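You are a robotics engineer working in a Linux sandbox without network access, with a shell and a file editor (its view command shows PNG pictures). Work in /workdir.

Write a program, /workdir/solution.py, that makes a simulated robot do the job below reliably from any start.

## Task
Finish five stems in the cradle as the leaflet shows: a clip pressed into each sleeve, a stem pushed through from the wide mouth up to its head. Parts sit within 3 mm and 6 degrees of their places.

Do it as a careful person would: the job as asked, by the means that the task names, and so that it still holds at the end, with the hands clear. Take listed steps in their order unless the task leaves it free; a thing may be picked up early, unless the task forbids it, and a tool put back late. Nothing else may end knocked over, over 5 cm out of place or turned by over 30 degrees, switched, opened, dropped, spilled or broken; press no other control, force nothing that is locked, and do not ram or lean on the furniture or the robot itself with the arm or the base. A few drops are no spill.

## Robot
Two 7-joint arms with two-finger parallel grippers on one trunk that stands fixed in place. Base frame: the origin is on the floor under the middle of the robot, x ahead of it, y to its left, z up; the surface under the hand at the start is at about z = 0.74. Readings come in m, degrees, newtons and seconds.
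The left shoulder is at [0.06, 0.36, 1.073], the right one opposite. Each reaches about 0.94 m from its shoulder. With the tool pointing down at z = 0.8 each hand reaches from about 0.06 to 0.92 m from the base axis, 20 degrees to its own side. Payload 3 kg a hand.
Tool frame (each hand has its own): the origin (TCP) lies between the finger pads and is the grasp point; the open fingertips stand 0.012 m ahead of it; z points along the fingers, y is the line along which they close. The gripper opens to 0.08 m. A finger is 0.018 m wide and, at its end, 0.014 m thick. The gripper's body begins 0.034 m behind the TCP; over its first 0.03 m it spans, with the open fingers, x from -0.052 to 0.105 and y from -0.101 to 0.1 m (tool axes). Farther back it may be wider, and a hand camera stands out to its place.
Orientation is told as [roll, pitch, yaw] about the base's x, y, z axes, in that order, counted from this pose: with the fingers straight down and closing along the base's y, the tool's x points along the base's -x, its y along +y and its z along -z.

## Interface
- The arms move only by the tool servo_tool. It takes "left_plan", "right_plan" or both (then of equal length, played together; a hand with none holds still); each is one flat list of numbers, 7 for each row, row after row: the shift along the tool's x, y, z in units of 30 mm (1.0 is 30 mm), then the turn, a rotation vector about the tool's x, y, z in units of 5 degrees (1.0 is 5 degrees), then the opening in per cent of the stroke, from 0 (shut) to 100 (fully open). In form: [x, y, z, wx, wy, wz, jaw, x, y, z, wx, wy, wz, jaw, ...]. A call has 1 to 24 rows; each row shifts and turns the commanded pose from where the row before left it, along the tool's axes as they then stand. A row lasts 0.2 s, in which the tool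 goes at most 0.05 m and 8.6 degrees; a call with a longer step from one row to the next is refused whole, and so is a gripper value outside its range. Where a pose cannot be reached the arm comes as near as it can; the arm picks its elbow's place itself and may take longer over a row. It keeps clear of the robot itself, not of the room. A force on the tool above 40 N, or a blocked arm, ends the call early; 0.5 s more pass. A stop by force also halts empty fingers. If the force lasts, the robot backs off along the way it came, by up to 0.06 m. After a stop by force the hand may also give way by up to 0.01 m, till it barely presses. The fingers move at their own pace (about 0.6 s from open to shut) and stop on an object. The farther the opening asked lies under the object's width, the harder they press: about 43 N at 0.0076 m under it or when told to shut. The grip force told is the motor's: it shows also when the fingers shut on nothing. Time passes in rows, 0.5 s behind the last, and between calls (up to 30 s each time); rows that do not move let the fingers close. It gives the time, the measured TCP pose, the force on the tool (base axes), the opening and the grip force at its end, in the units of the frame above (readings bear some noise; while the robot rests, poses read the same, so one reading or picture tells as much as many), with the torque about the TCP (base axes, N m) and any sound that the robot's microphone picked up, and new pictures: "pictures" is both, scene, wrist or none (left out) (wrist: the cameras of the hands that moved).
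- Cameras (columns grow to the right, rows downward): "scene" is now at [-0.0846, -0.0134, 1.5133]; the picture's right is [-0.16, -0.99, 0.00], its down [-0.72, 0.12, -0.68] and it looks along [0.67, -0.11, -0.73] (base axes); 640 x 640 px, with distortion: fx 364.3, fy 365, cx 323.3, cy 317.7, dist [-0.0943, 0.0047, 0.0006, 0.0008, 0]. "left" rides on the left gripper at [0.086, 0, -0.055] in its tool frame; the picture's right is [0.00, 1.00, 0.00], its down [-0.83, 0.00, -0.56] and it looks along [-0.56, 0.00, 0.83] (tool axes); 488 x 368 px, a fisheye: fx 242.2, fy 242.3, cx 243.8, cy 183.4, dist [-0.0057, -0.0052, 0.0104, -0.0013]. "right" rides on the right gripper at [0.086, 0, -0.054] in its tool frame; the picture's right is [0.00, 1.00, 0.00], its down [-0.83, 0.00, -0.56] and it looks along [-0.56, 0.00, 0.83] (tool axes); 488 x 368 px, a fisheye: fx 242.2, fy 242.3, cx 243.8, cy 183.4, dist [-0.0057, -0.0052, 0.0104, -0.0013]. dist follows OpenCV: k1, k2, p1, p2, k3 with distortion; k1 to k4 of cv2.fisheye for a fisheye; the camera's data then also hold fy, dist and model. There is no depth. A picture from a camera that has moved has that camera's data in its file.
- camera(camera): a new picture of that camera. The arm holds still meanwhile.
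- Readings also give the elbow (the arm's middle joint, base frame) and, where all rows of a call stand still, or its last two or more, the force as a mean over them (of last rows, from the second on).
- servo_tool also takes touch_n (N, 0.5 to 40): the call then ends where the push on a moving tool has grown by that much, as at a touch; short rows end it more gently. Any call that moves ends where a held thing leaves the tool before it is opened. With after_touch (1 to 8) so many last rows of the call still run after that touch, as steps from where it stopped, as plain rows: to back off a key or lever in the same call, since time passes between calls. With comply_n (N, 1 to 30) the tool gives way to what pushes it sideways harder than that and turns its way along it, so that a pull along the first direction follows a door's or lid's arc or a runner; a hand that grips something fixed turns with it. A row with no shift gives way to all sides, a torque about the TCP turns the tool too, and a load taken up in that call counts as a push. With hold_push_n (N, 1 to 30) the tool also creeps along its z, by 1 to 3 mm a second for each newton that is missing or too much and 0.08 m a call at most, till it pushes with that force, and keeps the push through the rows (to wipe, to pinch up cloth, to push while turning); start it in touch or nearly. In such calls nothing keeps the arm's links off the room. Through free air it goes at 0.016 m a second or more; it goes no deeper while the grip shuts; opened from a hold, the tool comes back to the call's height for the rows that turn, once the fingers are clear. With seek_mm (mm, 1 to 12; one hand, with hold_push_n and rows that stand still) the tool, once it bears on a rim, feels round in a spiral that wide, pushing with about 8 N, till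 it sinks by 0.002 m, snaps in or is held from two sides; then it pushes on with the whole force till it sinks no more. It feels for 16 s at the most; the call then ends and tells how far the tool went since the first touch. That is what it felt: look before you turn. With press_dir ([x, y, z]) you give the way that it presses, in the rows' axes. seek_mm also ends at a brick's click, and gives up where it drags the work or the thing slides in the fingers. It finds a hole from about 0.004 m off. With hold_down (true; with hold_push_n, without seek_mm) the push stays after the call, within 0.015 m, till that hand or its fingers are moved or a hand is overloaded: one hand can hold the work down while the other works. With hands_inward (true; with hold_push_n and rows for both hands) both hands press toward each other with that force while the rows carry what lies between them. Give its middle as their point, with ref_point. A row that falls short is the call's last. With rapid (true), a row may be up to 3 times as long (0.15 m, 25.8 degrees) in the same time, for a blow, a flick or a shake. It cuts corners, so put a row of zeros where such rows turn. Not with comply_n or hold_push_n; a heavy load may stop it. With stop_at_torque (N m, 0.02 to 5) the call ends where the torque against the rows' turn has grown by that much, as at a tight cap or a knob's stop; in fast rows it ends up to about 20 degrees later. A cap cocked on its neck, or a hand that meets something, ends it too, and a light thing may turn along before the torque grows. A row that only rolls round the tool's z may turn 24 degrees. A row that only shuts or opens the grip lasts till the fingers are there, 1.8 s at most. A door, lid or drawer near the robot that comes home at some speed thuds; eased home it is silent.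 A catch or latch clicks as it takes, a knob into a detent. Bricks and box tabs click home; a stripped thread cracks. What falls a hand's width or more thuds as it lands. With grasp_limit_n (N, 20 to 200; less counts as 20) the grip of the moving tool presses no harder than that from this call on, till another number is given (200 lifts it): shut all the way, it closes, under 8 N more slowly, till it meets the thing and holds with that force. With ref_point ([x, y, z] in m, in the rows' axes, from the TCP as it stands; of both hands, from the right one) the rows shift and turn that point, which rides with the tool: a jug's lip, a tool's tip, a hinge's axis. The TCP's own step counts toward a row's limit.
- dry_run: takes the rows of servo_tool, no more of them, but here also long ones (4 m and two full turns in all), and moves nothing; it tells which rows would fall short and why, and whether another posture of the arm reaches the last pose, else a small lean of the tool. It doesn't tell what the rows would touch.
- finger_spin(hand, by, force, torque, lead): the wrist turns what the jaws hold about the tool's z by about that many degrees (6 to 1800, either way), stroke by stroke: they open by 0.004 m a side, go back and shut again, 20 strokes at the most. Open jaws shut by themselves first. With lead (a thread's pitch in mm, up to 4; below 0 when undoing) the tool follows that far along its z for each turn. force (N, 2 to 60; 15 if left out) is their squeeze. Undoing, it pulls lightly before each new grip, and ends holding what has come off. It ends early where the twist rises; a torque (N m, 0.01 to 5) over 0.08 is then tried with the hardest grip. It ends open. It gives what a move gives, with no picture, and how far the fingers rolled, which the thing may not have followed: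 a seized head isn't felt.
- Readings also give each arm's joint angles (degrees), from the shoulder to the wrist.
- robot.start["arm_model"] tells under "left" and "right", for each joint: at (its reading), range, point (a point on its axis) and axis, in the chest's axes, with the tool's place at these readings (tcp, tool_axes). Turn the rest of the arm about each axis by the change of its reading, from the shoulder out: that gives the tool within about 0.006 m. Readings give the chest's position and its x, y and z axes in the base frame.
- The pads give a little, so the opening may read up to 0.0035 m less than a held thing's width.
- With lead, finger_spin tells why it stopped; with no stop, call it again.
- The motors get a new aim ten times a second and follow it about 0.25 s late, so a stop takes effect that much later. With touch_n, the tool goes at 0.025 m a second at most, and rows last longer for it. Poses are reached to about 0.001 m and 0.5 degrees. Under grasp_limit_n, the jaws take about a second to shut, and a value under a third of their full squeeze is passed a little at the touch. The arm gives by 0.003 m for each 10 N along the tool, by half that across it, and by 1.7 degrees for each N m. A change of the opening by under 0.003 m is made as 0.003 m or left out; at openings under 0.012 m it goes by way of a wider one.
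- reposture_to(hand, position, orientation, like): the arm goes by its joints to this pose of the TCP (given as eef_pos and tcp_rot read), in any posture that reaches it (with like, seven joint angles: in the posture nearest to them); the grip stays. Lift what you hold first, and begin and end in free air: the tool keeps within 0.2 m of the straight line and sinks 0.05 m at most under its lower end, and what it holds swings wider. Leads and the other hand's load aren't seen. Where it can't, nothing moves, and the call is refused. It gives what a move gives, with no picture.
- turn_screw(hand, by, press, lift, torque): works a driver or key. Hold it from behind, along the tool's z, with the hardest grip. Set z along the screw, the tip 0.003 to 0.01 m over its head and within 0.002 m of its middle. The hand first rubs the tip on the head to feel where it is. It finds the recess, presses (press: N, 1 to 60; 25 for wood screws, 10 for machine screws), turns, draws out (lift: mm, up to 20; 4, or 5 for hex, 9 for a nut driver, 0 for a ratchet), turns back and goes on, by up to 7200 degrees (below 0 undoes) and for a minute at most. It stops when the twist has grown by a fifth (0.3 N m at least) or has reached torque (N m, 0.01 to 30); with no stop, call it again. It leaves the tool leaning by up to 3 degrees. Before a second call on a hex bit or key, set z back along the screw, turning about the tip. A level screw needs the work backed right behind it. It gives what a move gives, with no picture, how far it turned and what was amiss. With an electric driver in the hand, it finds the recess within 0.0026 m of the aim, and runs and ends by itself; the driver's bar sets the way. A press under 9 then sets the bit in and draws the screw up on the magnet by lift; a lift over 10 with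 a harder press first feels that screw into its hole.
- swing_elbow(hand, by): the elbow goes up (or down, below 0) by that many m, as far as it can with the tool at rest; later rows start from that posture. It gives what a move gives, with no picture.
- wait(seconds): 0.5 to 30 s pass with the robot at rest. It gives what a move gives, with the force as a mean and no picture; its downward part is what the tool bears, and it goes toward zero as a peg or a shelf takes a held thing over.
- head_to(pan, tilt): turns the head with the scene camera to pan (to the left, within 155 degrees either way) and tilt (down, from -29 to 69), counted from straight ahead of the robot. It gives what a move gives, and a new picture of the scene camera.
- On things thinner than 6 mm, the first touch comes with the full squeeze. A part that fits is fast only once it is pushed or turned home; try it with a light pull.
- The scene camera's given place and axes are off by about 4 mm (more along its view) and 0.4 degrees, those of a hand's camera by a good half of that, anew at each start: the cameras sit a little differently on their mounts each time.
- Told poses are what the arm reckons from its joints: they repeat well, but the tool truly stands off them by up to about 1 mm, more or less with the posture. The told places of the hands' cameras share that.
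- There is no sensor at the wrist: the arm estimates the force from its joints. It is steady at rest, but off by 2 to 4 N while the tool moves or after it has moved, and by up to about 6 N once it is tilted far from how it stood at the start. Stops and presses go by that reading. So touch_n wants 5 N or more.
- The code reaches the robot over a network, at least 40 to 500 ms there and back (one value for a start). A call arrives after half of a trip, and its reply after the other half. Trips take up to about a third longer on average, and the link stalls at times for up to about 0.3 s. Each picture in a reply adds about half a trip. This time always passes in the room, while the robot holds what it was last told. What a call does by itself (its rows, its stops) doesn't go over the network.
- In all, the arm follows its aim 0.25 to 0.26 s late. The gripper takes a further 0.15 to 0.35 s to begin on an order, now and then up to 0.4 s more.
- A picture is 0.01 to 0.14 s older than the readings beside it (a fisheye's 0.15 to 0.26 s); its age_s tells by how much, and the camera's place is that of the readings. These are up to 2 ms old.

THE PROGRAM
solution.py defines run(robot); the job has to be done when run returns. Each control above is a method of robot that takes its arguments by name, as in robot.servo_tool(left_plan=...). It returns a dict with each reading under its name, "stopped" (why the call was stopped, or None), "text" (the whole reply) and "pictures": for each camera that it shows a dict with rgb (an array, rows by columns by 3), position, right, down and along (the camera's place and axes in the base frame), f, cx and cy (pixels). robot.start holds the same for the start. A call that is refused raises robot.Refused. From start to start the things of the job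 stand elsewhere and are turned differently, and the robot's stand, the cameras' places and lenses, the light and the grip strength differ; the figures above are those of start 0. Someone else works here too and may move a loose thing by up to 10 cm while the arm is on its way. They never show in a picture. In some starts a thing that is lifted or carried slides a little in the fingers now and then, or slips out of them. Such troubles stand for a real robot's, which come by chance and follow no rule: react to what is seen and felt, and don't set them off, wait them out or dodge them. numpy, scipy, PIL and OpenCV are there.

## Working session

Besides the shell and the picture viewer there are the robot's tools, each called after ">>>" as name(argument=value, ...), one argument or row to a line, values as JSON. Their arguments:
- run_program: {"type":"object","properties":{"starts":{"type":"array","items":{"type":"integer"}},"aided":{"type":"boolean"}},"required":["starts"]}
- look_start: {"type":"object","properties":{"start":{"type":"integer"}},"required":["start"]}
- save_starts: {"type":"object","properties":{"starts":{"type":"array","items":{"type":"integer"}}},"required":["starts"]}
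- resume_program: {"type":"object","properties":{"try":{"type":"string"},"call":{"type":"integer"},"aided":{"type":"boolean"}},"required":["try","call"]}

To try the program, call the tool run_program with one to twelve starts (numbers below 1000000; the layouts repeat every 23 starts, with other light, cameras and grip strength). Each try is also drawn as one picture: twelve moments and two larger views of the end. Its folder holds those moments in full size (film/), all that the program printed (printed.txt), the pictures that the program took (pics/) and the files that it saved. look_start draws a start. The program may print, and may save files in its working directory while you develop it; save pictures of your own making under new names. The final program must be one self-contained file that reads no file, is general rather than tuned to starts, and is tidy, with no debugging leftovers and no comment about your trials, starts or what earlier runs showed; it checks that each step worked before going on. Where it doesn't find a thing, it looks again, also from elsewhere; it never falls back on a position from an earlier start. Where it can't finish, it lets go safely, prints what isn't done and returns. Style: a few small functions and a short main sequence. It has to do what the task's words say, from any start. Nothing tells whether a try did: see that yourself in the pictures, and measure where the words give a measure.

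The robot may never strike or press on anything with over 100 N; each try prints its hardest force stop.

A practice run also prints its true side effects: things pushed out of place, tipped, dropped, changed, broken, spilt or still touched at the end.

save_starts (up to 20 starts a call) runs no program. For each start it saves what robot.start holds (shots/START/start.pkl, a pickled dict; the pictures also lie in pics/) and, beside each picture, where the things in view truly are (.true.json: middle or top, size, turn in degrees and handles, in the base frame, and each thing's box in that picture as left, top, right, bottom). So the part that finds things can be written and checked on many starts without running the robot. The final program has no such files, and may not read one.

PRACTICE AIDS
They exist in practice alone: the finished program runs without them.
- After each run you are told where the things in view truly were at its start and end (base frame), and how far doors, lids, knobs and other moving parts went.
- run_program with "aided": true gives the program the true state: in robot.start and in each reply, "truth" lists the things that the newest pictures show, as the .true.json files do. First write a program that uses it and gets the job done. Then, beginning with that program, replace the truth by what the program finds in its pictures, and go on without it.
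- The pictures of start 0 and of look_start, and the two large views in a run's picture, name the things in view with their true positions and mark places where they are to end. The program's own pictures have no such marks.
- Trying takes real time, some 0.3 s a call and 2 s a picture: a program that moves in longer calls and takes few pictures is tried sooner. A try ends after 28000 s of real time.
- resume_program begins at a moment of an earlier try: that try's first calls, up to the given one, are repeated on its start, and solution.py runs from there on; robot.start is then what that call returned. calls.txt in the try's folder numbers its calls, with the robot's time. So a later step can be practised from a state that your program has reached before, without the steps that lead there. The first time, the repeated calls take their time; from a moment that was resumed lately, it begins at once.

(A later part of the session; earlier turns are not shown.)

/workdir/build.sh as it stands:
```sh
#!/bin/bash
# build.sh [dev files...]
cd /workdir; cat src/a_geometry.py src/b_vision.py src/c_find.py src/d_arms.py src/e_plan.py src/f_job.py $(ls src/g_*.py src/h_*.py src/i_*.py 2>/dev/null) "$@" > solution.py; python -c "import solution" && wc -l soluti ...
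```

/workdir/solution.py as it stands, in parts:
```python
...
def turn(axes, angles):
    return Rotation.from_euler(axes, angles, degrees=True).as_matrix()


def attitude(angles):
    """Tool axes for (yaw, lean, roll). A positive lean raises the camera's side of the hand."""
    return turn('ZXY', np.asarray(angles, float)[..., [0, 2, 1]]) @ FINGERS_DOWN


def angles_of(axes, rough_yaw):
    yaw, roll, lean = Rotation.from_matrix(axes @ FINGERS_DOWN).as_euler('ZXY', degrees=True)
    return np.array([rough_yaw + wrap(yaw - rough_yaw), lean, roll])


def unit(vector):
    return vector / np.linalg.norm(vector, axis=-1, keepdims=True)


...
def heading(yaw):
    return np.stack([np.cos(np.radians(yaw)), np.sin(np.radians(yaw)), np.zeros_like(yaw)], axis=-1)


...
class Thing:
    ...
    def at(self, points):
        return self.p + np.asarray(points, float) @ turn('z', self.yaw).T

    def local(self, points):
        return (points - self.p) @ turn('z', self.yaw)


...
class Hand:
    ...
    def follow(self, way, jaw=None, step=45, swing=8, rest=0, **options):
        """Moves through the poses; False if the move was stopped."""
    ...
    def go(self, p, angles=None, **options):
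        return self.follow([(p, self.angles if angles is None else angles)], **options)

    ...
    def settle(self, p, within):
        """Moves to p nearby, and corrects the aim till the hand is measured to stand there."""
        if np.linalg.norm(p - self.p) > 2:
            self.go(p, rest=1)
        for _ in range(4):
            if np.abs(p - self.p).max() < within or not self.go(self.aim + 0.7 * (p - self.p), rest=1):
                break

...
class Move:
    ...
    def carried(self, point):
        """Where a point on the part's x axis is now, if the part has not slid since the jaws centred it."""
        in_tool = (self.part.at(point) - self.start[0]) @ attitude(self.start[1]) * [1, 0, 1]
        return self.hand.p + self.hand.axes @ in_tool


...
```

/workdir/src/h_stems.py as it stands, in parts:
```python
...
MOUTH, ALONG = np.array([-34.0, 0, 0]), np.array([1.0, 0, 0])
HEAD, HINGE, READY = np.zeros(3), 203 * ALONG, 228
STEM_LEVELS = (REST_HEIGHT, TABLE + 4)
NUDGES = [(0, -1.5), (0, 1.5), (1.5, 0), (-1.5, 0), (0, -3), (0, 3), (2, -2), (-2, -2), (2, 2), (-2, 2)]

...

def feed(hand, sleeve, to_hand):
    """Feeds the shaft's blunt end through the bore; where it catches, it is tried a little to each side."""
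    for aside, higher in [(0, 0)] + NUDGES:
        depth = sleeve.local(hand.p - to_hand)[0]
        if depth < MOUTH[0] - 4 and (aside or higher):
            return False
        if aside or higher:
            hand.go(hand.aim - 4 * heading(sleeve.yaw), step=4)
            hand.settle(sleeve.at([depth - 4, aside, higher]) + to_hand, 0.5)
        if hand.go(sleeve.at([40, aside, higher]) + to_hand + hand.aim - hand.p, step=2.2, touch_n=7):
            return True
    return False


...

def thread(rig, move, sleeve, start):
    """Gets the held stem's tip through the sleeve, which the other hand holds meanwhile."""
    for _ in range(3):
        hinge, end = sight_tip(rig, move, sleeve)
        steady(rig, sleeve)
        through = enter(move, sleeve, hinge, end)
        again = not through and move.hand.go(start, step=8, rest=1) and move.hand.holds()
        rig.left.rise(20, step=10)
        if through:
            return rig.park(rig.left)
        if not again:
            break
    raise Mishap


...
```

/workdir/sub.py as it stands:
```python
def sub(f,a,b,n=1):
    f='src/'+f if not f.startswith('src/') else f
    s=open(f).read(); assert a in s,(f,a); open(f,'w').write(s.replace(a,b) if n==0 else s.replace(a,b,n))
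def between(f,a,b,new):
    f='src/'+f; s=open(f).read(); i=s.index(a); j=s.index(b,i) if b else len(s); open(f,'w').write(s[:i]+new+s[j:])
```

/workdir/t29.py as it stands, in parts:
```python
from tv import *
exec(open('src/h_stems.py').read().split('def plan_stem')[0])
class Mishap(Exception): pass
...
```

```bash
cd /workdir && cat src/g_steps.py src/z_dev.py tv.py t31.py
```

```text
# ---------------------------------------------------------------- sleeves and clips

def inspect(rig, part, hands=None):
    """Looks closely at a part. Gives it as it lies now (None if it is gone) and the hand that saw it."""
    bench, kind = rig.bench, part.kind.split()[0]
    for _ in range(3):
        view = rig.look_down(part.p, [80, 95, 110, 130, 160, 200] if kind == 'clip' else [160, 190, 230], hands)
        bench.things = [thing for thing in bench.things if thing is not part]
        near = [seen for seen in (bench.dark_parts(view) if view else []) if seen.kind == kind and apart(seen.p, part.p) < 45]
        if not near:
            break
        seen = min(near, key=lambda seen: apart(seen.p, part.p) - 30 * seen.score)
        moved = apart(seen.p, part.p)
        part = read_clip(view, seen, part.yaw) if kind == 'clip' else seen
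        if part.score < 0.3:
            break
        bench.note([part])
        if moved < 12:
            return part, view.hand
    rig.note_all(filter(None, [rig.look_down(part.p, [230, 270])]))
    return None, None


def plan(rig, part, goals, hands, doubt):
    """The next move for a part: straight on if that is safe enough, else to a better place."""
    room = Room(rig.bench.heights(part), doubt)
    move = room.straight(hands, part, goals)
    if move.cost < 4:
        return move
    spots = rig.bench.free_spots(part)[:60:6]
    moves = [room.aside(sorted(rig.hands, key=lambda other: other is not hand), part, goals, spots) for hand in hands]
    move = min(moves + [replace(move, cost=move.cost + 2)], key=cost_of)
    if part.kind != 'sleeve' and move.cost > 9 - doubt:
        return min([replace(move, cost=move.cost + 3 + doubt)] + room.drag(hands, part), key=cost_of)
    return move


def take(rig, move):
    """Grips the part and lifts it; True if the jaws hold it."""
    hand, (p, angles) = move.hand, move.start
    if not rig.travel(hand, p, angles, jaw=move.grasp.opening) or not hand.lower(p):
        return False
    hand.grip(0, grasp_limit_n=30)
    move.start = hand.p, angles_of(hand.axes, angles[0])
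    move.end[0][2] += hand.p[2] - p[2]
    hand.rise(25, step=10)
    if hand.holds():
        rig.bench.things.remove(move.part)
    return hand.holds()


def drag(rig, move):
    """Slides the part under the shut fingers' tip."""
    hand, (p, angles) = move.hand, move.start
    if rig.travel(hand, p, angles, jaw=0) and hand.lower(p):
        hand.rise(-3, step=1.5)
        hand.go(hand.aim + move.end[0] - p, step=4, rest=1)
        rig.bench.things.remove(move.part)
        rig.bench.note([move.goal])
    hand.rise(20, step=10)


def set_down(rig, move):
    rig.carry(move.hand, *move.end)
    move.hand.lower(move.end[0])
    move.hand.let_go()
    rig.bench.note([move.goal])


def fetch(rig, kind, goals):
    """Gets a part into a hand that can set it in one of the goals, moving it about first if need be."""
    bench, doubt, part = rig.bench, 0, None
    for attempt in range(20):
        if not bench.loose(kind):
            rig.note_all(rig.sweep(np.array([45, 100, 0]) * (-1) ** attempt, 190))
            continue
        part, seer = inspect(rig, part if part in bench.things else max(bench.loose(kind), key=score_of))
        move = part and plan(rig, part, goals, rig.hands, doubt)
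        if part and move.hand is not seer and move.cost < np.inf:
            part, seer = inspect(rig, part, [move.hand])
            move = part and plan(rig, part, goals, [seer], doubt)
        if not part:
            continue
        if move.cost < np.inf and move.grasp.opening == 0:
            drag(rig, move)
        elif move.cost == np.inf or not take(rig, move):
            doubt, part.score = doubt + 1, part.score / 2
        elif move.goal in goals:
            return move
        else:
            set_down(rig, move)
        part = move.goal
    raise Unfinished(f'no {kind} could be taken')


def in_hand(view, move):
    """The held part as the picture shows it; the jaws have centred it, so it can only be off to their side."""
    held = replace(move.goal, p=move.goal.p + view.tcp - move.end[0])
    return view.fit(held, [0, 5, 0])


def seat_sleeve(rig, stations):
    """Sets a sleeve in one of these stations, and sees that it lies there properly."""
    seats = [station.seat for station in stations]
    move = fetch(rig, 'sleeve', seats)
    hand, station = move.hand, stations[seats.index(move.goal)]
    rig.carry(hand, *move.end)
    view = hand.look()
    hand.lower(view.tcp + rig.bench.seat_in(view, station).p - in_hand(view, move).p)
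    hand.let_go()
    station.sleeve = rig.bench.sleeve_in(hand.look(), station, 1.6)
    if not station.sleeve:
        raise Mishap


def press_clip(rig, stations):
    """Presses a clip into the sleeve of one of these stations, till it is heard to snap in."""
    pockets = [pocket_of(station.sleeve) for station in stations]
    move = fetch(rig, 'clip', pockets)
    hand, (p, angles), station = move.hand, move.end, stations[pockets.index(move.goal)]
    rig.carry(hand, p + heading(angles[0]) * (22 - 29 * np.tan(np.radians(53 - angles[1]))), angles)
    view = hand.look()
    pocket, held = pocket_of(view.fit(station.sleeve, [3, 3, 2])), in_hand(view, move)
    for target in pocket.at([(0, 0, 0), (0, -1, 0), (0, 1, 0), (1.3, 0, 0), (-1.3, 0, 0)]):
        hand.settle(view.tcp + target - held.p + 3 * UP, 0.45)
        hand.rise(-3, step=1.5)
        station.clip = hand.press()
        if station.clip:
            return hand.let_go()
        hand.rise(3)
    raise Mishap


def lay_down(rig, hand):
    """Lays the sleeve or clip that a hand holds on a free spot of the table."""
    spots = rig.bench.free_spots(Thing('sleeve' if hand.gap > 13 else 'clip', hand.p, 0)) + 16 * UP
    costs = rig.room(hand).cost(hand, spots, np.tile(hand.angles, (len(spots), 1)), 80)
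    spot = spots[np.argmin(costs + np.arange(len(spots)) / 50)]
    if rig.travel(hand, spot, hand.angles):
        hand.lower(spot - 12 * UP)
    hand.let_go()


def check_sleeves(rig):
    """Looks over the cradle. A sleeve that a second, closer look does not show to lie properly counts as loose again."""
    bench = rig.bench
    overview = rig.look_down(bench.stations[2].seat.p, [160, 190, 230])
    for station in bench.stations:
        if station.sleeve and not station.stem:
            seen = overview and bench.sleeve_in(overview, station, 2.4)
            if not seen and (close := rig.look_down(station.seat.p, [130, 160, 200])):
                station.sleeve = bench.sleeve_in(close, station, 2.4)
                rig.note_all([close])
    rig.note_all(filter(None, [overview]))


def recover(rig):
    """Lays down what a hand still holds, and looks round for what was laid down, lost or pushed aside."""
    hand = min(rig.hands, key=lambda hand: hand.p[2])
    if hand.holds():
        lay_down(rig, hand)
    rig.note_all(filter(None, [rig.look_down(np.r_[hand.p[:2], TABLE], [190, 230, 270])]))
    check_sleeves(rig)


# ================================================================ DEV ONLY
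import pickle, time, base64, zlib
np.set_printoptions(precision=1, suppress=True, linewidth=170)
DEV = dict(calls=0, truth=[], log=[], views=[], notes=[])
def note(*a):
    DEV['notes'].append(f"[{DEV['calls']}] " + ' '.join(map(str, a)))
def say(*a):
    note(*a); print(DEV['notes'][-1])
class Proxy:
    def __init__(self, robot):
        self.r = robot; self.start = robot.start; self.Refused = robot.Refused
    def __getattr__(self, name):
        f = getattr(self.r, name)
        def call(**k):
            reply = f(**k); DEV['calls'] += 1
            if name == 'camera':
                DEV['truth'] = reply.get('truth') or []
                DEV['views'].append(dict(call=DEV['calls'], hand=k['camera'], truth=DEV['truth'], tag=DEV.get('tag')))
            else:
                h = k.get('hand') or ('left' if 'left_plan' in k else 'right')
                heard = [l for l in reply['text'].split('\n') if 'heard' in l or 'reach' in l]
                note(h[0], len(k.get(h + '_plan', [])) // 7, np.array(reply[h + '_eef_pos']) * 1000, np.array(reply[h + '_tcp_rot']), 'F', np.array(reply[h + '_contact_force']),
                     'gap %.1f' % (reply[h + '_finger_gap'] * 1000), 'J', np.array(reply[h + '_joint angles']).round().astype(int), {a: b for a, b in k.items() if 'plan' not in a} or '', reply['stopped'] or '', heard or '')
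            return reply
        return call
TRUE_NAME = dict(slee='bare sleeve', clip='roller clip', stem='bare stem')
def true_of(part):
    ts = [t for t in DEV['truth'] if t['name'] == TRUE_NAME[part.kind[:4]]]
    if not ts: return None
    mid = part.at([101.5, 0, 0]) if part.kind == 'stem' else part.p
    t = min(ts, key=lambda t: apart(np.array(t['centre']) * 1000, mid))
    return Thing(part.kind, np.array(t['centre']) * 1000, t['yaw'], t)
def versus(part):
    t = true_of(part)
    if t is None: return f'{part.kind} {part.p} {part.yaw:.0f} s{part.score:.2f} no truth'
    return f'{part.kind} {part.p} {part.yaw:.0f} s{part.score:.2f} err {part.p - t.p} {wrap(part.yaw - t.yaw):.0f}'
_look = Hand.look
def _logged_look(self):
    v = _look(self); DEV['views'][-1].update(gap=self.gap, offset=self.camera_offset, camera_place=self.camera_place, camera_axes=self.camera_axes); return v
Hand.look = _logged_look
def dump():
    open('notes.txt', 'w').write('\n'.join(DEV['notes'])); pickle.dump(DEV['views'], open('views.pkl', 'wb'))
def traced(name, describe, loud=False, tag=None):
    f = globals()[name]
    def g(*a, **k):
        if tag: DEV['tag'] = tag(*a)
        t0 = time.time()
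        try: r = f(*a, **k)
        except Mishap: say('## MISHAP in', name); raise
        (say if loud else note)('##', name, describe(r, *a), f'{time.time() - t0:.0f}s')
        if tag: DEV['tag'] = None
        return r
    globals()[name] = g
traced('inspect', lambda r, rig, part, *a: versus(r[0]) + ' ' + r[1].name if r[0] else f'GONE {part.kind} {part.p} {part.score:.2f}', tag=lambda rig, part, *a: part.kind[:4])
traced('plan', lambda m, rig, part, goals, *a: f'{m.cost:.1f} {m.hand.name} {m.grasp.angles} o{m.grasp.opening:.0f} -> {"GOAL" if m.goal in goals else m.goal.kind} {m.goal.p} {m.goal.yaw:.0f}')
traced('take', lambda r, rig, m: f'{r} gap {m.hand.gap:.1f}')
traced('in_hand', lambda r, view, m: versus(r) + f' shift {m.goal.local(r.p - view.tcp + m.end[0])}')
traced('seat_sleeve', lambda r, rig, ss: ' '.join(f'{versus(s.sleeve)} true {true_of(s.sleeve) and true_of(s.sleeve).p}' for s in ss if s.sleeve))
traced('press_clip', lambda r, rig, ss: ' '.join(f'snap {s.seat.p}' for s in ss if s.clip))
traced('insert_stem', lambda *a: 'done')
traced('recover', lambda *a: '')
traced('check_sleeves', lambda r, rig: str([s.sleeve and s.seat.local(s.sleeve.p)[:2].round(1).tolist() for s in rig.bench.stations]))
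STEPS.update(sleeve=seat_sleeve, clip=press_clip, stem=insert_stem)
def tr(name, near):
    ts = [t for t in DEV['truth'] if t['name'] == name]
    if not ts: return 'none'
    t = min(ts, key=lambda t: np.linalg.norm(np.array(t.get('pivot', t['centre'])) * 1000 - near))
    return f"{np.array(t['pivot']) * 1000} bend {t['now']} ax {t['axis']}" if 'pivot' in t else f"{np.array(t['centre']) * 1000} y{t['yaw']} t{t['tilt']} z{t['foot_top_z']}"
def allstems():
    return ' | '.join(f"{(np.array(t['centre'])*1000).round().astype(int)} y{t['yaw']:.0f} t{t['tilt']}" for t in sorted([t for t in DEV['truth'] if t['name'] == 'bare stem'], key=lambda t: -t['centre'][1]))
traced('choose_stem', lambda r, rig, *a: f"n{len(rig.bench.loose('stem'))} " + (f"mid {r[0].at([101.5, 0, 0])} {r[0].yaw:.1f} s{r[0].score:.2f} rolled {r[1]}" if r[0] else 'NONE') + f" true {allstems()}", tag=lambda *a: 'stem')
traced('fetch_stem', lambda m, rig, sl: f"{m.cost:.1f} {m.end[1]} short {-stem_in(sl).local(m.goal.p)[0]:.0f}")
traced('set_aside', lambda r, *a: f'{r}')
traced('roll_stem', lambda r, rig, s, n: f'{n}')
traced('put_back', lambda *a: '')
traced('swing_stem', lambda r, *a: f'{r}')
traced('thread', lambda r, rig, m, sl, *a: f'head {stem_in(sl).local(m.carried(HEAD))}')
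traced('push_on', lambda r, m, sl, *a: f'head {stem_in(sl).local(m.carried(HEAD))}')
traced('steady', lambda r, rig, sl: f'{rig.left.p} {rig.left.angles}')
traced('feed', lambda r, hand, sl, to: f'{r} {sl.local(hand.p - to)}')

traced('enter', lambda r, *a: f'{r}')
traced('sight_tip', lambda r, *a: f"{r[0]} {r[1]} felt {a[1].carried(HINGE)} head {a[1].carried(HEAD)} true {tr('white tip', r[0])} | {tr('bare stem', r[0] - [0, 101, 0])} | {tr('bare sleeve', a[2].p)} bend {wrap(bearing(r[1] - r[0]) - 90):.0f}", tag=lambda *a: 'held')
traced('sight_head', lambda r, rig, sl, *a: f"short {r[1]:.1f} flat {r[2]} mid {r[0].at([101.5, 0, 0])} {r[0].yaw:.1f} s{r[0].score:.2f} true {tr('bare stem', r[0].at([101.5, 0, 0]))} sleeve {tr('bare sleeve', sl.p)}", tag=lambda *a: 'head')
def checkpoint(rig):
    B = rig.bench; tup = lambda t: t and (t.kind, t.p, float(t.yaw), float(t.score))
    st = dict(hands=[{k: v for k, v in h.__dict__.items() if k != 'robot'} for h in rig.hands], cradle=tup(B.cradle),
              things=list(map(tup, B.things)), stations=[(tup(s.seat), tup(s.sleeve), s.clip, s.stem) for s in B.stations], leaflet=B.leaflet, fixed=B.fixed, in_the_way=B.in_the_way, calls=DEV['calls'])
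    open(f"cp_{DEV['calls']}.txt", 'w').write(base64.b64encode(zlib.compress(pickle.dumps(st), 9)).decode())
def restore(robot, text):
    st = pickle.loads(zlib.decompress(base64.b64decode(text))); rig = Rig.__new__(Rig); rig.hands = []
    for d in st['hands']:
        h = Hand.__new__(Hand); h.snaps = 0; h.swivel = 0; h.__dict__.update(d); h.robot = robot; rig.hands.append(h)
    rig.left, rig.right = rig.hands; rig.bench = B = Bench(); B.cradle = Thing(*st['cradle']); DEV['calls'] = st['calls']
    B.things = [Thing(*t) for t in st['things']]
    if 'stations' in st: B.stations = [Station(Thing(*a), b and Thing(*b), c, d) for a, b, c, d in st['stations']]
    else:
        sl = sorted([Thing(*t) for t in st['seated'] if t[0] == 'sleeve'], key=lambda t: -t.p[0])
        B.stations = [Station(Thing('sleeve', B.cradle.at([x, 0, 35.5]), B.cradle.yaw + 90), replace(s, p=s.p + 0.5 * UP), True) for x, s in zip((90, 45, 0, -45, -90), sl)]
    B.leaflet, B.fixed, B.in_the_way = st['leaflet'], st['fixed'], st['in_the_way']
    return rig

_missing = missing
def missing(bench):
    if 'rig' in DEV and not any(h.holds() for h in DEV['rig'].hands) and DEV.get('cp') != DEV['calls']: checkpoint(DEV['rig']); DEV['cp'] = DEV['calls']
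    return _missing(bench)
_Rig_init = Rig.__init__
def _init(self, robot):
    if 'CP' in globals():
        self.__dict__.update(restore(robot, CP).__dict__); self.survey = lambda: None
        for k in self.hands: k.read(robot.start); k.sync()
    else: _Rig_init(self, robot)
    DEV['rig'] = self
Rig.__init__ = _init
_run = run
def run(robot):
    t0 = time.time()
    try: _run(Proxy(robot))
    finally:
        if DEV.get('final', True) and 'rig' in DEV:
            try:
                DEV['rig'].look_down(DEV['rig'].bench.cradle.at([0, 30, 0]), [220, 250]); DEV['rig'].park(DEV['rig'].left); DEV['rig'].park(DEV['rig'].right)
                for n in ('bare sleeve', 'roller clip', 'bare stem'):
                    note('## END', n, ' | '.join(f"{(np.array(t['centre'])*1000).round().astype(int)} y{t['yaw']:.0f} t{t['tilt']}" for t in sorted([t for t in DEV['truth'] if t['name'] == n], key=lambda t: -t['centre'][0])))
            except Exception as e: note('## END failed', e)
        say('## real', int(time.time() - t0)); dump()
_press = Hand.press
def _logged_press(self):
    p0 = self.p; r = _press(self); note('## press', r, p0); return r
Hand.press = _logged_press
traced('drag', lambda r, rig, m: '')
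from dev import *
import time,types
exec(''.join(open(f).read() for f in ['src/a_geometry.py','src/b_vision.py']+(['src/c_find.py'] if os.path.exists('src/c_find.py') else [])))
np.set_printoptions(precision=1,suppress=True,linewidth=170)
OFFS=pickle.load(open('tmp/offs.pkl','rb'))
_st={}
def fakehand(s,name,gap,off=None):
    if s not in _st: _st[s]=pickle.load(open(f'shots/{s}/start.pkl','rb'))
    st=_st[s]; p=np.array(st[name+'_eef_pos'])*1000; R=turn('xyz',st[name+'_tcp_rot'])@FINGERS_DOWN
    cp,ca=camera_pose(st['pictures'][name])
    return types.SimpleNamespace(camera_place=R.T@(cp-p),camera_axes=ca@R,gap=gap,camera_offset=OFFS[s,name] if off is None else off)
def mk(s,l,off=None): return View(l['pic'],fakehand(s,l['hand'],l['gap'],off))
def truth(l,name): return [Thing(name,np.array(t['centre'])*1000,t['yaw']) for t in l['truth'] if t['name']==name]
def rv(l): return View(loadpic(l['file']),types.SimpleNamespace(camera_place=l['camera_place'],camera_axes=l['camera_axes'],gap=l['gap'],camera_offset=l['offset']))
def patch(v,t,z,half=11,res=0.1,gamma=0.55):
    u=np.arange(-half,half,res); pl=t.at(level(-u,-u,0)); pl[...,2]=z
    im=cv2.remap(v.picture['rgb'],v.project(pl).astype(np.float32),None,cv2.INTER_CUBIC)[...,::-1]
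    return (255*(im/255.)**gamma).astype(np.uint8).copy()
def sheet(ims,cols,out='tmp/m.png'):
    ims=list(ims)
    while len(ims)%cols: ims.append(ims[0]*0)
    cv2.imwrite(out,np.vstack([np.hstack(ims[i:i+cols]) for i in range(0,len(ims),cols)]))
def label(im,txt): cv2.putText(im,txt,(2,12),0,0.42,(0,255,255),1); return im
from tv import *
import sys
vs=[l for l in runviews(sys.argv[1]) if l['tag']=='held']
ims=[]
for la,ls in zip(vs[::2],vs[1::2]):
    a,s=rv(la),rv(ls)
    st=min(truth(la,'bare stem'),key=lambda t:-t.p[2]+0*t.p[1]+ (t.p[1]>-100)*50)
    sl=min(truth(la,'bare sleeve'),key=lambda t:abs(t.p[0]-st.p[0])); sl.p[2]=775.5; sl.yaw=90
    ready=stem_in(sl,228)
    line=a.fit(Thing('shaft', ready.at([140, 0, 0]), ready.yaw), [0, 15, 5], a.unlike_stem)
    tip,lm=fit_tip(a,line),a.fit(sl,[3,3,0])
    print('cam',a.place,'line',line.p,round(line.yaw,2),'tip',tip.p,round(tip.yaw),'landmark',lm.p-sl.p,round(lm.score,2),'true',st.p,st.yaw,sl.p)
    res=0.2
    xs=np.arange(sl.p[0]+25,sl.p[0]-25,-res); ys=np.arange(sl.p[1]+45,sl.p[1]-200,-res)
    im=cv2.remap(a.picture['rgb'],a.project(level(xs,ys,775.5)).astype(np.float32),None,cv2.INTER_CUBIC)[...,::-1]
    im=(255*(im/255.)**0.6).astype(np.uint8).copy()
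    px=lambda p:(int((ys[0]-p[1])/res),int((xs[0]-p[0])/res))
    for side in (-3.25,3.25): cv2.line(im,px(line.at([-60,side,0])),px(line.at([63,side,0])),(0,0,255),1)
    for side in (-8,8): cv2.line(im,px(lm.at([-34,side,0])),px(lm.at([-8,side,0])),(0,255,0),1)
    cv2.circle(im,px(tip.p),3,(255,0,0),-1)
    ims.append(im)
sheet(ims,1)
```

```bash
cd /workdir && sed -i "s/sl.p\[2\]=775.5; sl.yaw=90/sl.p[2]=775.5; sl.yaw=90; sl.kind='sleeve'/" t31.py && python t31.py runs/039_start14 && grep -n "## \(sight_tip\|feed\|enter\|steady\)" runs/039_start14/notes.txt | cut -c1-420
```

```text
cam [858.5 -96.5 909.2] line [ 860.7 -155.5  775.5] 89.58 tip [861.2 -90.2 775.5] 71 landmark [0.6 0.4 0. ] 0.52 true [ 860. -192.  775.] 90.0 [860.  -18.  775.5]
cam [814.5 -97.9 907.4] line [ 818.4 -155.5  775.5] 89.86 tip [818.6 -92.9 775.5] 60 landmark [0.7 0.4 0. ] 0.53 true [ 818. -195.  777.] 90.0 [815.  -18.  775.5]
cam [768.3 -98.5 907.3] line [ 772.5 -154.5  775.5] 89.68 tip [772.8 -93.2 775.5] 69 landmark [ 0.4 -0.8  0. ] 0.52 true [ 772. -195.  776.] 90.0 [770.  -17.  775.5]
cam [725.3 -96.8 911.5] line [ 728.8 -154.5  775.5] 89.44 tip [729.4 -92.7 775.5] 75 landmark [ 0.3 -0.8  0. ] 0.52 true [ 728. -194.  774.] 89.0 [725.  -17.  775.5]
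cam [681.  -96.5 913.8] line [ 680.8 -154.5  775.5] 89.76 tip [681.  -93.8 775.5] 67 landmark [-0.1 -0.7  0. ] 0.52 true [ 680. -196.  776.] 90.0 [680.  -17.  775.5]
104:[566] ## sight_tip [860.  -89.5 775.7] [866.9 -69.  777.2] felt [859.5 -91.6 775.7] head [ 859.7 -294.6  775.2] true none | [ 860. -192.  775.] y90.0 t12 z[0.769, 0.781] | [860. -18. 776.] y90.0 t0 z[0.767, 0.784] bend -19 15s
111:[572] ## steady [856.9 -14.3 801.6] [-194.8   50.     0. ] 8s
118:[578] ## feed True [38.9  0.5  0.7] 13s
119:[578] ## enter True 23s
163:[618] ## sight_tip [818.1 -93.4 777.7] [828.7 -74.7 778. ] felt [815.3 -92.6 777.9] head [ 817.6 -295.6  775.7] true none | [ 818. -195.  776.] y90.0 t2 z[0.772, 0.781] | [815. -18. 776.] y90.0 t0 z[0.767, 0.784] bend -30 17s
170:[624] ## steady [819.4 -18.5 801.4] [-209.6   20.     0. ] 11s
179:[632] ## feed True [37.3  1.4  1.7] 15s
180:[632] ## enter True 29s
220:[668] ## sight_tip [772.3 -93.9 776.5] [780.  -73.5 776.5] felt [769.6 -92.7 777.2] head [ 771.3 -295.7  776.1] true none | [ 771. -195.  776.] y90.0 t1 z[0.772, 0.78] | [770. -17. 776.] y90.0 t0 z[0.767, 0.784] bend -21 16s
228:[675] ## steady [770.1 -22.3 800.7] [-89.8 -15.    0. ] 11s
272:[718] ## feed True [41.  -0.8 -3.2] 59s
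273:[718] ## enter True 70s
317:[758] ## sight_tip [729.7 -93.3 773.8] [735.5 -71.8 773.8] felt [726.1 -92.3 774.2] head [ 726.5 -295.3  776. ] true none | [ 728. -194.  774.] y89.0 t1 z[0.768, 0.78] | [725. -17. 776.] y90.0 t0 z[0.767, 0.784] bend -15 13s
325:[765] ## steady [726.4 -16.8 798.9] [-89.8   0.    0. ] 9s
368:[807] ## feed True [38.6 -3.4 -2.6] 63s
369:[807] ## enter True 74s
413:[847] ## sight_tip [680.4 -94.5 777.2] [688.8 -74.5 777.2] felt [680.7 -93.  777.5] head [ 680.4 -296.   775.7] true none | [ 680. -195.  776.] y90.0 t0 z[0.772, 0.78] | [680. -17. 776.] y90.0 t0 z[0.767, 0.784] bend -23 18s
421:[854] ## steady [680.4 -16.4 798.9] [-89.8   0.    0. ] 13s
443:[875] ## feed True [41.7 -1.1 -0.7] 40s
444:[875] ## enter True 51s
```

View /workdir/tmp/m.png

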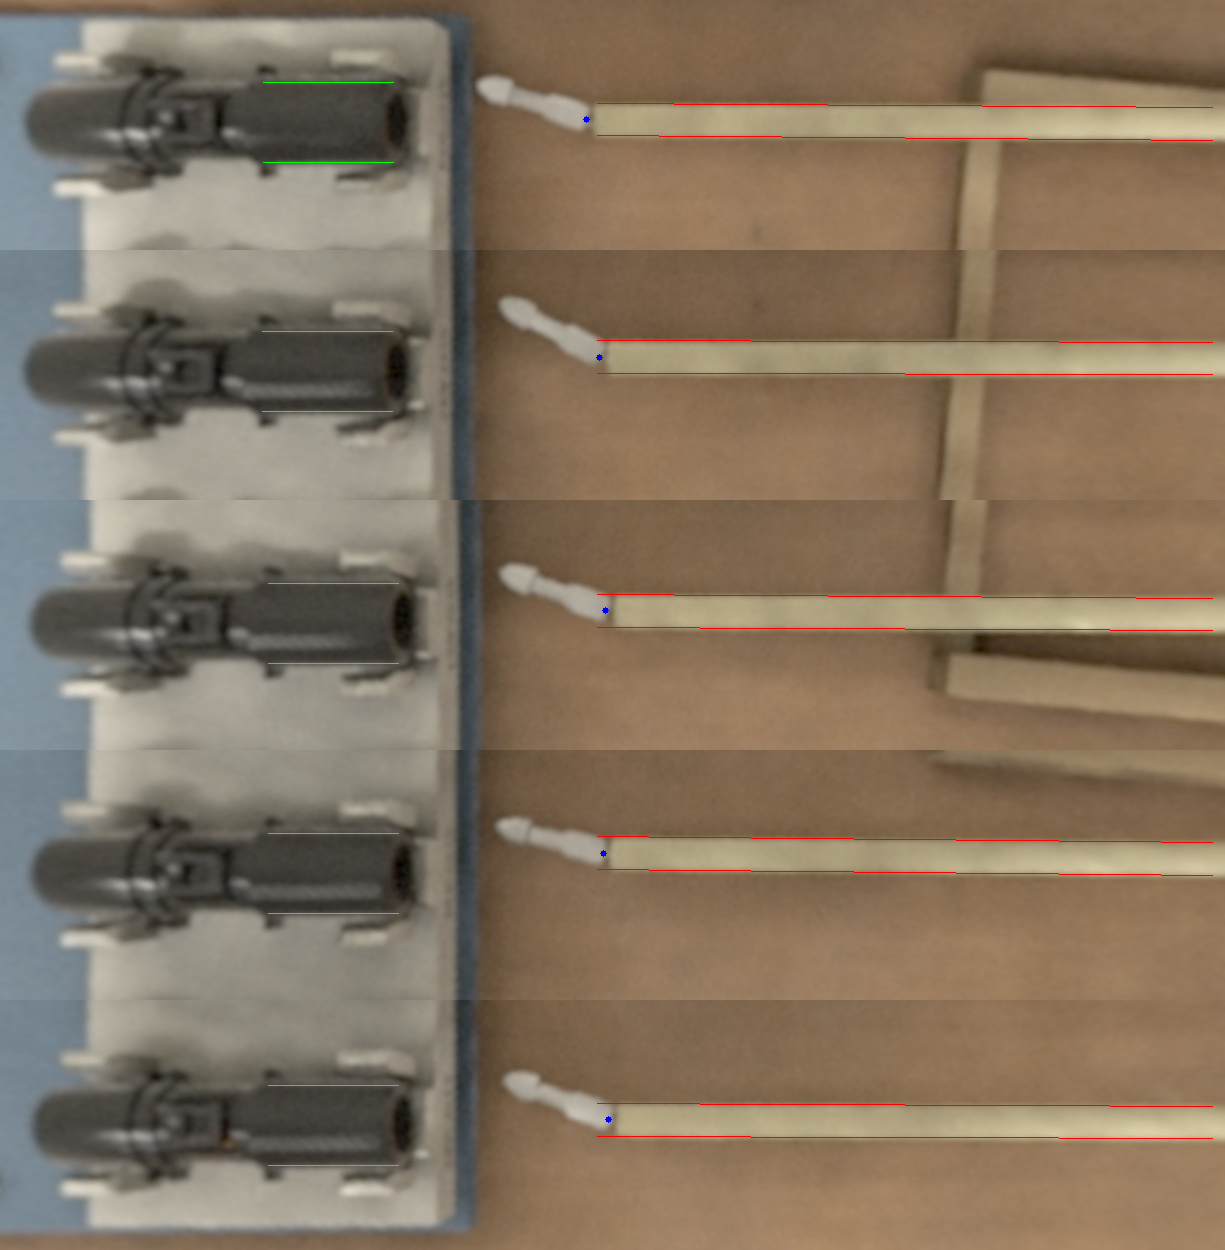

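```bash
cd /workdir && sed -n '205,245p;300,340p' runs/039_start14/notes.txt | cut -c1-190
```

```text
[655] r 3 [ 663.4 -485.9  779. ] [ 0.4 -7.   0.4] F [ 0.3 -0.1 -0.9] gap 10.9 J [  0  38 -11 115  21  22 -28]   
[655] ## take True gap 10.9 10s
[655] ## fetch_stem 2.9 [90.2 -7.   0. ] short -0 21s
[656] r 24 [ 770.2 -334.9  806.8] [-0.4 -7.3 90.4] F [ 0.3 -2.1 -0.4] gap 10.9 J [ -6  48   8  87   1  45 -92]   
[657] r 3 [ 770.1 -294.5  806.4] [-0.3 -7.3 90.5] F [ 0.5 -1.3  0.3] gap 10.9 J [ -3  49   9  86   1  45 -88]   
[658] r 2 [ 770.1 -295.1  806.3] [-0.3 -7.3 90.5] F [ 0.6 -0.9  0.5] gap 10.9 J [ -3  49   9  86   1  45 -88]   
[659] r 1 [ 770.  -295.2  793.9] [-0.3 -7.3 90.5] F [-1.1 -0.3  0.7] gap 10.9 J [ -3  50   9  86   1  44 -89] {'touch_n': 6}  
[660] r 2 [ 771.1 -294.9  793.8] [-0.3 -7.3 90.5] F [-0.4 -0.6  0.9] gap 10.9 J [ -3  50   9  86   1  44 -88]   
[661] r 1 [ 771.2 -295.2  785.6] [-0.3 -7.3 90.5] F [-1.2 -1.3  0.9] gap 10.9 J [ -3  51   9  85   1  43 -89] {'touch_n': 6}  
[661] ## swing_stem True 15s
[662] l 22 [709.2 -80.2 827.6] [  0.1  20.1 165. ] F [-0.3 -0.6 -0.7] gap 80.0 J [  11   58   31   78  -53   38 -130]   
[663] l 2 [709.4 -79.8 827.8] [  0.1  20.1 165.1] F [-0.4 -0.5 -0.6] gap 80.0 J [  11   58   32   78  -53   38 -130]   
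[665] l 8 [641.1 -96.5 815.3] [ -0.1  50.3 179.8] F [-0.7 -2.8 -1.4] gap 80.0 J [ 37  47   4  94 -97  32 -56]   
[666] l 1 [641.4 -96.2 808.2] [ -0.1  50.2 179.8] F [-2.  -3.1 -1.1] gap 80.0 J [ 37  48   4  93 -98  32 -55] {'touch_n': 8}  
[667] l 2 [641.4 -96.2 808.1] [ -0.2  50.2 179.8] F [-2.  -2.9 -1. ] gap 80.0 J [ 37  48   4  93 -98  32 -55]   
[668] ## sight_tip [772.3 -93.9 776.5] [780.  -73.5 776.5] felt [769.6 -92.7 777.2] head [ 771.3 -295.7  776.1] true none | [ 771. -195.  776.] y90.0 t1 z[0.772, 0.78] | [770. -17. 776.] y90
[669] l 18 [769.5 -21.1 814.1] [ -0.1 -15.1 -89.6] F [ 1.2  0.9 -0.6] gap 0.0 J [ 10  69  29  55 -16  54 -61]   
[670] l 1 [769.7 -20.9 810.2] [ -0.1 -15.1 -89.7] F [ 1.5  1.  -0.1] gap 0.0 J [ 10  70  29  55 -16  54 -61] {'touch_n': 6}  
[671] l 2 [769.6 -20.9 810.1] [ -0.1 -15.1 -89.7] F [ 1.5  1.1 -0.4] gap 0.0 J [ 10  70  29  55 -16  54 -61]   
[672] l 2 [769.6 -22.  810.1] [ -0.1 -15.1 -89.7] F [ 1.8 -0.4 -1.9] gap 0.0 J [ 10  70  29  54 -16  54 -61]   
[673] l 1 [769.5 -21.9 802.2] [ -0.1 -15.1 -89.7] F [ 1.9  0.2 -1.3] gap 0.0 J [ 10  71  29  54 -16  54 -61] {'touch_n': 6}  
[674] l 2 [769.6 -22.1 801. ] [ -0.1 -15.1 -89.7] F [ 1.   0.8 -1. ] gap 0.0 J [ 10  71  29  54 -16  54 -61]   
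[675] l 3 [770.1 -22.3 800.7] [  0.  -15.1 -89.7] F [0.4 1.  3.2] gap 0.0 J [ 11  71  29  54 -16  54 -61]   
[675] ## steady [770.1 -22.3 800.7] [-89.8 -15.    0. ] 11s
[676] r 4 [ 759.7 -280.1  789.3] [ 0.2 -7.2 90.9] F [ 0.8 -1.4  0.4] gap 10.9 J [ -2  49   9  88   0  43 -88]   
[677] r 2 [ 759.6 -280.2  789. ] [ 0.2 -7.2 90.8] F [ 0.9 -1.2  0.6] gap 10.9 J [ -2  49   9  88   0  43 -88]   
[678] r 2 [ 759.6 -281.1  785.8] [ 0.2 -7.2 90.8] F [ 0.  -1.4  0.4] gap 10.9 J [ -2  50   9  88   0  43 -88]   
[679] r 2 [ 760.7 -282.1  785. ] [ 0.2 -7.2 90.8] F [-0.1 -0.8  1.4] gap 10.9 J [ -2  50   9  88   0  43 -88]   
[680] r 13 [ 770.  -259.6  785.4] [ 0.2 -7.2 90.8] F [-0.5 -2.2  1. ] gap 10.9 J [  0  52   9  84   0  44 -86] {'touch_n': 7}  
[681] r 24 [ 770.2 -252.1  785.2] [ 0.2 -7.2 90.9] F [-0.2 -2.7  0.8] gap 10.9 J [  0  52   9  84   0  44 -85] {'touch_n': 7} stopped in row 7 (right hand): the force on the tool changed by 
[682] r 2 [ 770.4 -256.6  785. ] [ 0.2 -7.3 90.8] F [0.1 0.1 1.4] gap 10.9 J [  0  52   9  84   0  44 -86]   
[683] r 2 [ 770.3 -255.3  784. ] [ 0.2 -7.2 90.8] F [ 0.4 -1.1  0.6] gap 10.9 J [  0  52   9  84   0  44 -85]   
[684] r 2 [ 770.7 -256.4  783.9] [ 0.2 -7.2 90.8] F [ 0.7 -0.2  1. ] gap 10.9 J [  0  52   9  84   0  44 -86]   
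[685] r 24 [ 771.  -251.9  784.1] [ 0.2 -7.2 90.9] F [ 0.8 -1.6  1. ] gap 10.9 J [  0  52   9  83   0  44 -85] {'touch_n': 7} stopped in row 5 (right hand): the force on the tool changed by 
[686] r 1 [ 771.  -256.1  783.7] [ 0.2 -7.3 90.8] F [0.5 0.1 0.1] gap 10.9 J [  0  52   9  84   0  44 -85]   
[687] r 2 [ 770.  -255.8  786. ] [ 0.2 -7.2 90.8] F [ 0.7 -0.4  1.1] gap 10.9 J [  0  52   9  84   0  44 -85]   
[688] r 2 [ 770.5 -255.8  786.3] [ 0.2 -7.2 90.8] F [0.  0.4 0.8] gap 10.9 J [  0  52   9  84   0  44 -85]   
[689] r 24 [ 770.5 -252.1  786.6] [ 0.2 -7.2 90.8] F [ 0.1 -2.2  0.7] gap 10.9 J [  0  52   9  84   0  44 -85] {'touch_n': 7} stopped in row 5 (right hand): the force on the tool changed by 
[690] r 2 [ 770.5 -255.6  786.5] [ 0.2 -7.3 90.8] F [-0.7 -0.7  0.6] gap 10.9 J [  0  52   9  84   0  44 -85]   
[691] r 2 [ 768.9 -255.9  784.9] [ 0.2 -7.2 90.8] F [ 1.  -0.4  0.7] gap 10.9 J [  0  52   9  84   0  44 -85]   
[692] r 24 [ 769.3 -252.1  784.9] [ 0.2 -7.2 90.8] F [ 0.4 -1.9  1.3] gap 10.9 J [  0  52   9  84   0  44 -85] {'touch_n': 7} stopped in row 5 (right hand): the force on the tool changed by 
[743] r 1 [ 663.  -521.7  753.5] [-0.1 -7.3  0.2] F [0.9 0.  1.3] gap 10.9 J [ -3  42 -11 112  24  21 -33] {'grasp_limit_n': 30}  
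[744] r 3 [ 663.1 -522.   778.1] [-0.1 -7.3  0.2] F [-0.2 -0.4  0.3] gap 10.9 J [ -2  39 -12 113  23  23 -32]   
[744] ## take True gap 10.9 8s
[744] ## fetch_stem 4.7 [90.2 -7.   0. ] short -0 17s
[745] r 24 [ 724.5 -333.9  800.3] [-0.6 -6.7 90.2] F [ 1.1 -1.3  1.8] gap 10.9 J [ -6  42   8 100   3  38 -92]   
[746] r 3 [ 725.4 -293.8  801.3] [-0.6 -6.8 90.2] F [ 0.1 -1.6  0.5] gap 10.9 J [ -3  42   8 100   2  38 -89]   
[747] r 2 [ 725.3 -293.6  799. ] [-0.6 -6.8 90.2] F [ 0.1 -1.5  0.7] gap 10.9 J [ -3  42   8  99   2  38 -89]   
[748] r 2 [ 725.6 -294.7  801. ] [-0.6 -6.8 90.2] F [-0.2 -0.3  0.6] gap 10.9 J [ -3  42   8 100   2  38 -89]   
[749] r 2 [ 726.3 -295.7  801. ] [-0.6 -6.8 90.2] F [0.2 0.5 0.3] gap 10.9 J [ -3  42   8  99   2  38 -89]   
[750] r 1 [ 726.3 -295.6  794.2] [-0.6 -6.8 90.2] F [-0.5 -0.3  2.2] gap 10.9 J [ -3  43   8  99   2  37 -89] {'touch_n': 6}  
[751] r 1 [ 726.4 -295.5  785.5] [-0.6 -6.8 90.2] F [ 0.9 -0.3  2.4] gap 10.9 J [ -3  44   8  99   2  37 -89] {'touch_n': 6}  
[751] ## swing_stem True 13s
[752] l 21 [666.1 -78.5 832.5] [  0.1  20.  165.1] F [ 0.4 -1.4 -1.3] gap 80.0 J [   6   54   37   89  -60   37 -122]   
[753] l 2 [666.1 -78.4 832.5] [  0.1  20.  165.1] F [ 0.6 -1.4 -1.3] gap 80.0 J [   6   54   37   89  -60   37 -122]   
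[755] l 8 [598.1 -95.  819.7] [   0.5   49.9 -179.5] F [-1.  -1.9 -2.5] gap 80.0 J [  28   43   18  102 -104   40  -52]   
[756] l 1 [598.6 -95.2 813.2] [   0.5   49.9 -179.4] F [ 0.4 -0.6 -1.2] gap 80.0 J [  28   44   18  102 -105   41  -52] {'touch_n': 8}  
[757] l 2 [598.4 -95.  813. ] [   0.5   49.9 -179.5] F [ 0.3 -0.6 -1.4] gap 80.0 J [  28   44   18  102 -105   41  -52]   
[758] ## sight_tip [729.7 -93.3 773.8] [735.5 -71.8 773.8] felt [726.1 -92.3 774.2] head [ 726.5 -295.3  776. ] true none | [ 728. -194.  774.] y89.0 t1 z[0.768, 0.78] | [725. -17. 776.] y90
[759] l 17 [726.2 -14.  816.5] [ -0.2  -0.2 -89.5] F [ 1.2 -0.8 -0.6] gap 0.0 J [  9  64  33  64 -34  61 -46]   
[760] l 2 [726.4 -14.2 818.8] [ -0.2  -0.2 -89.6] F [ 0.8 -0.7 -1.1] gap 0.0 J [  9  64  33  64 -34  61 -46]   
[761] l 2 [725.3 -15.2 817.7] [ -0.2  -0.1 -89.6] F [ 1.3  0.3 -1.1] gap 0.0 J [  9  64  33  65 -34  61 -46]   
[762] l 2 [725.9 -17.1 816.6] [ -0.2  -0.1 -89.6] F [ 2.   0.4 -0.8] gap 0.0 J [  9  64  33  64 -34  61 -46]   
[763] l 1 [725.7 -16.8 808.2] [ -0.2  -0.1 -89.6] F [ 0.5 -1.3 -1.3] gap 0.0 J [ 10  65  33  64 -34  60 -46] {'touch_n': 6}  
[764] l 1 [726.  -16.7 799.9] [ -0.1  -0.2 -89.6] F [2.3 0.9 0.7] gap 0.0 J [ 10  66  32  63 -34  60 -46] {'touch_n': 6}  
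[765] l 3 [726.4 -16.8 798.9] [ -0.1  -0.2 -89.6] F [0.3 2.  4.2] gap 0.0 J [ 10  66  32  63 -34  60 -46]   
[765] ## steady [726.4 -16.8 798.9] [-89.8   0.    0. ] 9s
[766] r 4 [ 717.7 -282.1  782.7] [-0.4 -7.3 91.5] F [ 1.  -2.6  0.7] gap 10.9 J [ -2  44   9 100   2  36 -89]   
[767] r 2 [ 717.7 -282.1  782.6] [-0.4 -7.3 91.5] F [ 1.  -2.5  0.4] gap 10.9 J [ -2  44   9 100   2  36 -89]   
[768] r 2 [ 718.7 -283.2  783.4] [-0.4 -7.3 91.5] F [ 0.1 -0.9  0.6] gap 10.9 J [ -2  44   9 100   2  36 -89]   
[769] r 2 [ 718.5 -283.1  784.9] [-0.4 -7.3 91.5] F [0.1 0.4 0.8] gap 10.9 J [ -3  44   9 100   2  36 -89]   
[770] r 2 [ 719.6 -284.   784.7] [-0.4 -7.3 91.5] F [-0.7  0.4  1.4] gap 10.9 J [ -3  44   9 100   2  36 -89]   
[771] r 13 [ 725.9 -261.1  784.9] [-0.4 -7.3 91.5] F [ 0.4 -1.7  1.1] gap 10.9 J [ -1  45   9  98   2  37 -87] {'touch_n': 7}  
[772] r 24 [ 726.  -253.   785.3] [-0.4 -7.3 91.5] F [ 0.2 -3.2  0.2] gap 10.9 J [  0  45   9  97   2  37 -86] {'touch_n': 7} stopped in row 7 (right hand): the force on the tool changed by 
[773] r 1 [ 726.5 -257.1  785.3] [-0.4 -7.3 91.5] F [0.7 0.5 1.3] gap 10.9 J [  0  45   9  97   2  37 -87]   
[774] r 2 [ 725.5 -256.9  784.2] [-0.4 -7.3 91.4] F [1.2 0.8 1.8] gap 10.9 J [  0  45   9  98   2  37 -87]   
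[775] r 2 [ 726.5 -256.9  783.2] [-0.4 -7.4 91.5] F [-0.3 -0.8  2.6] gap 10.9 J [  0  45   9  97   2  37 -87]   
[776] r 24 [ 726.3 -253.   783.5] [-0.4 -7.3 91.4] F [ 0.7 -1.8  1.6] gap 10.9 J [  0  45   9  97   1  37 -86] {'touch_n': 7} stopped in row 5 (right hand): the force on the tool changed by 
[777] r 1 [ 726.6 -256.7  783.5] [-0.4 -7.3 91.5] F [ 0.6 -0.6  1.3] gap 10.9 J [  0  45   9  97   1  37 -87]   
[778] r 2 [ 726.5 -256.5  785.8] [-0.4 -7.3 91.5] F [ 1.   0.2 -0.3] gap 10.9 J [  0  45   9  97   1  37 -87]   
[779] r 2 [ 726.4 -256.5  786.8] [-0.4 -7.3 91.5] F [0.5 1.4 0.3] gap 10.9 J [  0  45   9  98   1  37 -87]   
[780] r 24 [ 726.3 -252.8  787. ] [-0.4 -7.3 91.5] F [ 0.5 -1.7  1.2] gap 10.9 J [  0  45   9  97   1  37 -86] {'touch_n': 7} stopped in row 5 (right hand): the force on the tool changed by 
```

```bash
cd /workdir && cat > tmp/e1.py <<'EOF'
from sub import *
f='src/h_stems.py'
sub(f,"NUDGES = [(0, -1.5), (0, 1.5), (1.5, 0), (-1.5, 0), (0, -3), (0, 3), (2, -2), (-2, -2), (2, 2), (-2, 2)]",
"NUDGES = [(3, -2), (3, 1), (0, -2.5), (0, 1.5), (-1.5, -0.5), (4.5, -1), (1.5, -4), (1.5, 3), (-3, -2.5), (-3, 1.5), (1, -1)]")
between(f,"def feed(","def thread(",'''def feed(hand, sleeve, to_hand, side):
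    """Feeds the shaft's blunt end through the bore; where it catches, it is drawn back and tried a little to each side."""
    for aside, higher in NUDGES:
        hinge = sleeve.local(hand.p - to_hand)
        if hand.go(hand.aim + (40 - hinge[0]) * heading(sleeve.yaw), step=2.2, touch_n=7):
            return True
        depth = sleeve.local(hand.p - to_hand)[0]
        if depth < MOUTH[0] - 4:
            break
        back = [hand.aim - 4 * heading(sleeve.yaw), sleeve.at([depth - 4, side * aside, higher]) + to_hand]
        hand.follow([(p, hand.angles) for p in back], rest=1)
    return False


def enter(move, sleeve, hinge, end):
    """Lines the held stem up with the sleeve, leads its hinged tip into the mouth and on through the bore; False if it misses."""
    hand, in_tool = move.hand, (hinge - move.hand.p) @ move.hand.axes
    straighten = Rotation.align_vectors([heading(sleeve.yaw)], [hinge - move.carried(HEAD)])[0].as_matrix()
    angles, bent = angles_of(straighten @ attitude(hand.angles), hand.angles[0]), unit(straighten @ (end - hinge)) @ turn('z', sleeve.yaw)
    side = np.sign(bent[1])
    way = sleeve.at(MOUTH - [30 * bent, 18 * bent, 16 * unit(bent + ALONG), (11, -2.5 * side, 0.5), (6, -1.5 * side, 0.7)])
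    hand.go(way[0] - straighten @ hand.axes @ in_tool, angles, step=5)
    to_hand = -hand.axes @ in_tool
    hand.settle(way[0] + to_hand, 0.7)
    if not hand.follow([(p + to_hand + hand.aim - hand.p, angles) for p in way[1:]], step=2.5, rest=1, touch_n=7):
        return False
    hand.settle(way[-1] + to_hand, 0.7)
    return feed(hand, sleeve, to_hand, side)


''')
sub('src/z_dev.py',"lambda r, hand, sl, to: f","lambda r, hand, sl, to, *a: f")
EOF
cat sub.py; PYTHONPATH=. python tmp/e1.py && ./build.sh src/z_dev.py && grep -n -A32 "^def feed" solution.py
```

```text
def sub(f,a,b,n=1):
    f='src/'+f if not f.startswith('src/') else f
    s=open(f).read(); assert a in s,(f,a); open(f,'w').write(s.replace(a,b) if n==0 else s.replace(a,b,n))
def between(f,a,b,new):
    f='src/'+f; s=open(f).read(); i=s.index(a); j=s.index(b,i) if b else len(s); open(f,'w').write(s[:i]+new+s[j:])
Traceback (most recent call last):
  File "/workdir/tmp/e1.py", line 5, in <module>
    between(f,"def feed(","def thread(",'''def feed(hand, sleeve, to_hand, side):
    ~~~~~~~^^^^^^^^^^^^^^^^^^^^^^^^^^^^^^^^^^^^^^^^^^^^^^^^^^^^^^^^^^^^^^^^^^^^^^
        """Feeds the shaft's blunt end through the bore; where it catches, it is drawn back and tried a little to each side."""
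        ^^^^^^^^^^^^^^^^^^^^^^^^^^^^^^^^^^^^^^^^^^^^^^^^^^^^^^^^^^^^^^^^^^^^^^^^^^^^^^^^^^^^^^^^^^^^^^^^^^^^^^^^^^^^^^^^^^^^^^^
    ...<27 lines>...
    
    
    ''')
    ^^^^
  File "/workdir/sub.py", line 5, in between
    f='src/'+f; s=open(f).read(); i=s.index(a); j=s.index(b,i) if b else len(s); open(f,'w').write(s[:i]+new+s[j:])
                  ~~~~^^^
FileNotFoundError: [Errno 2] No such file or directory: 'src/src/h_stems.py'
```

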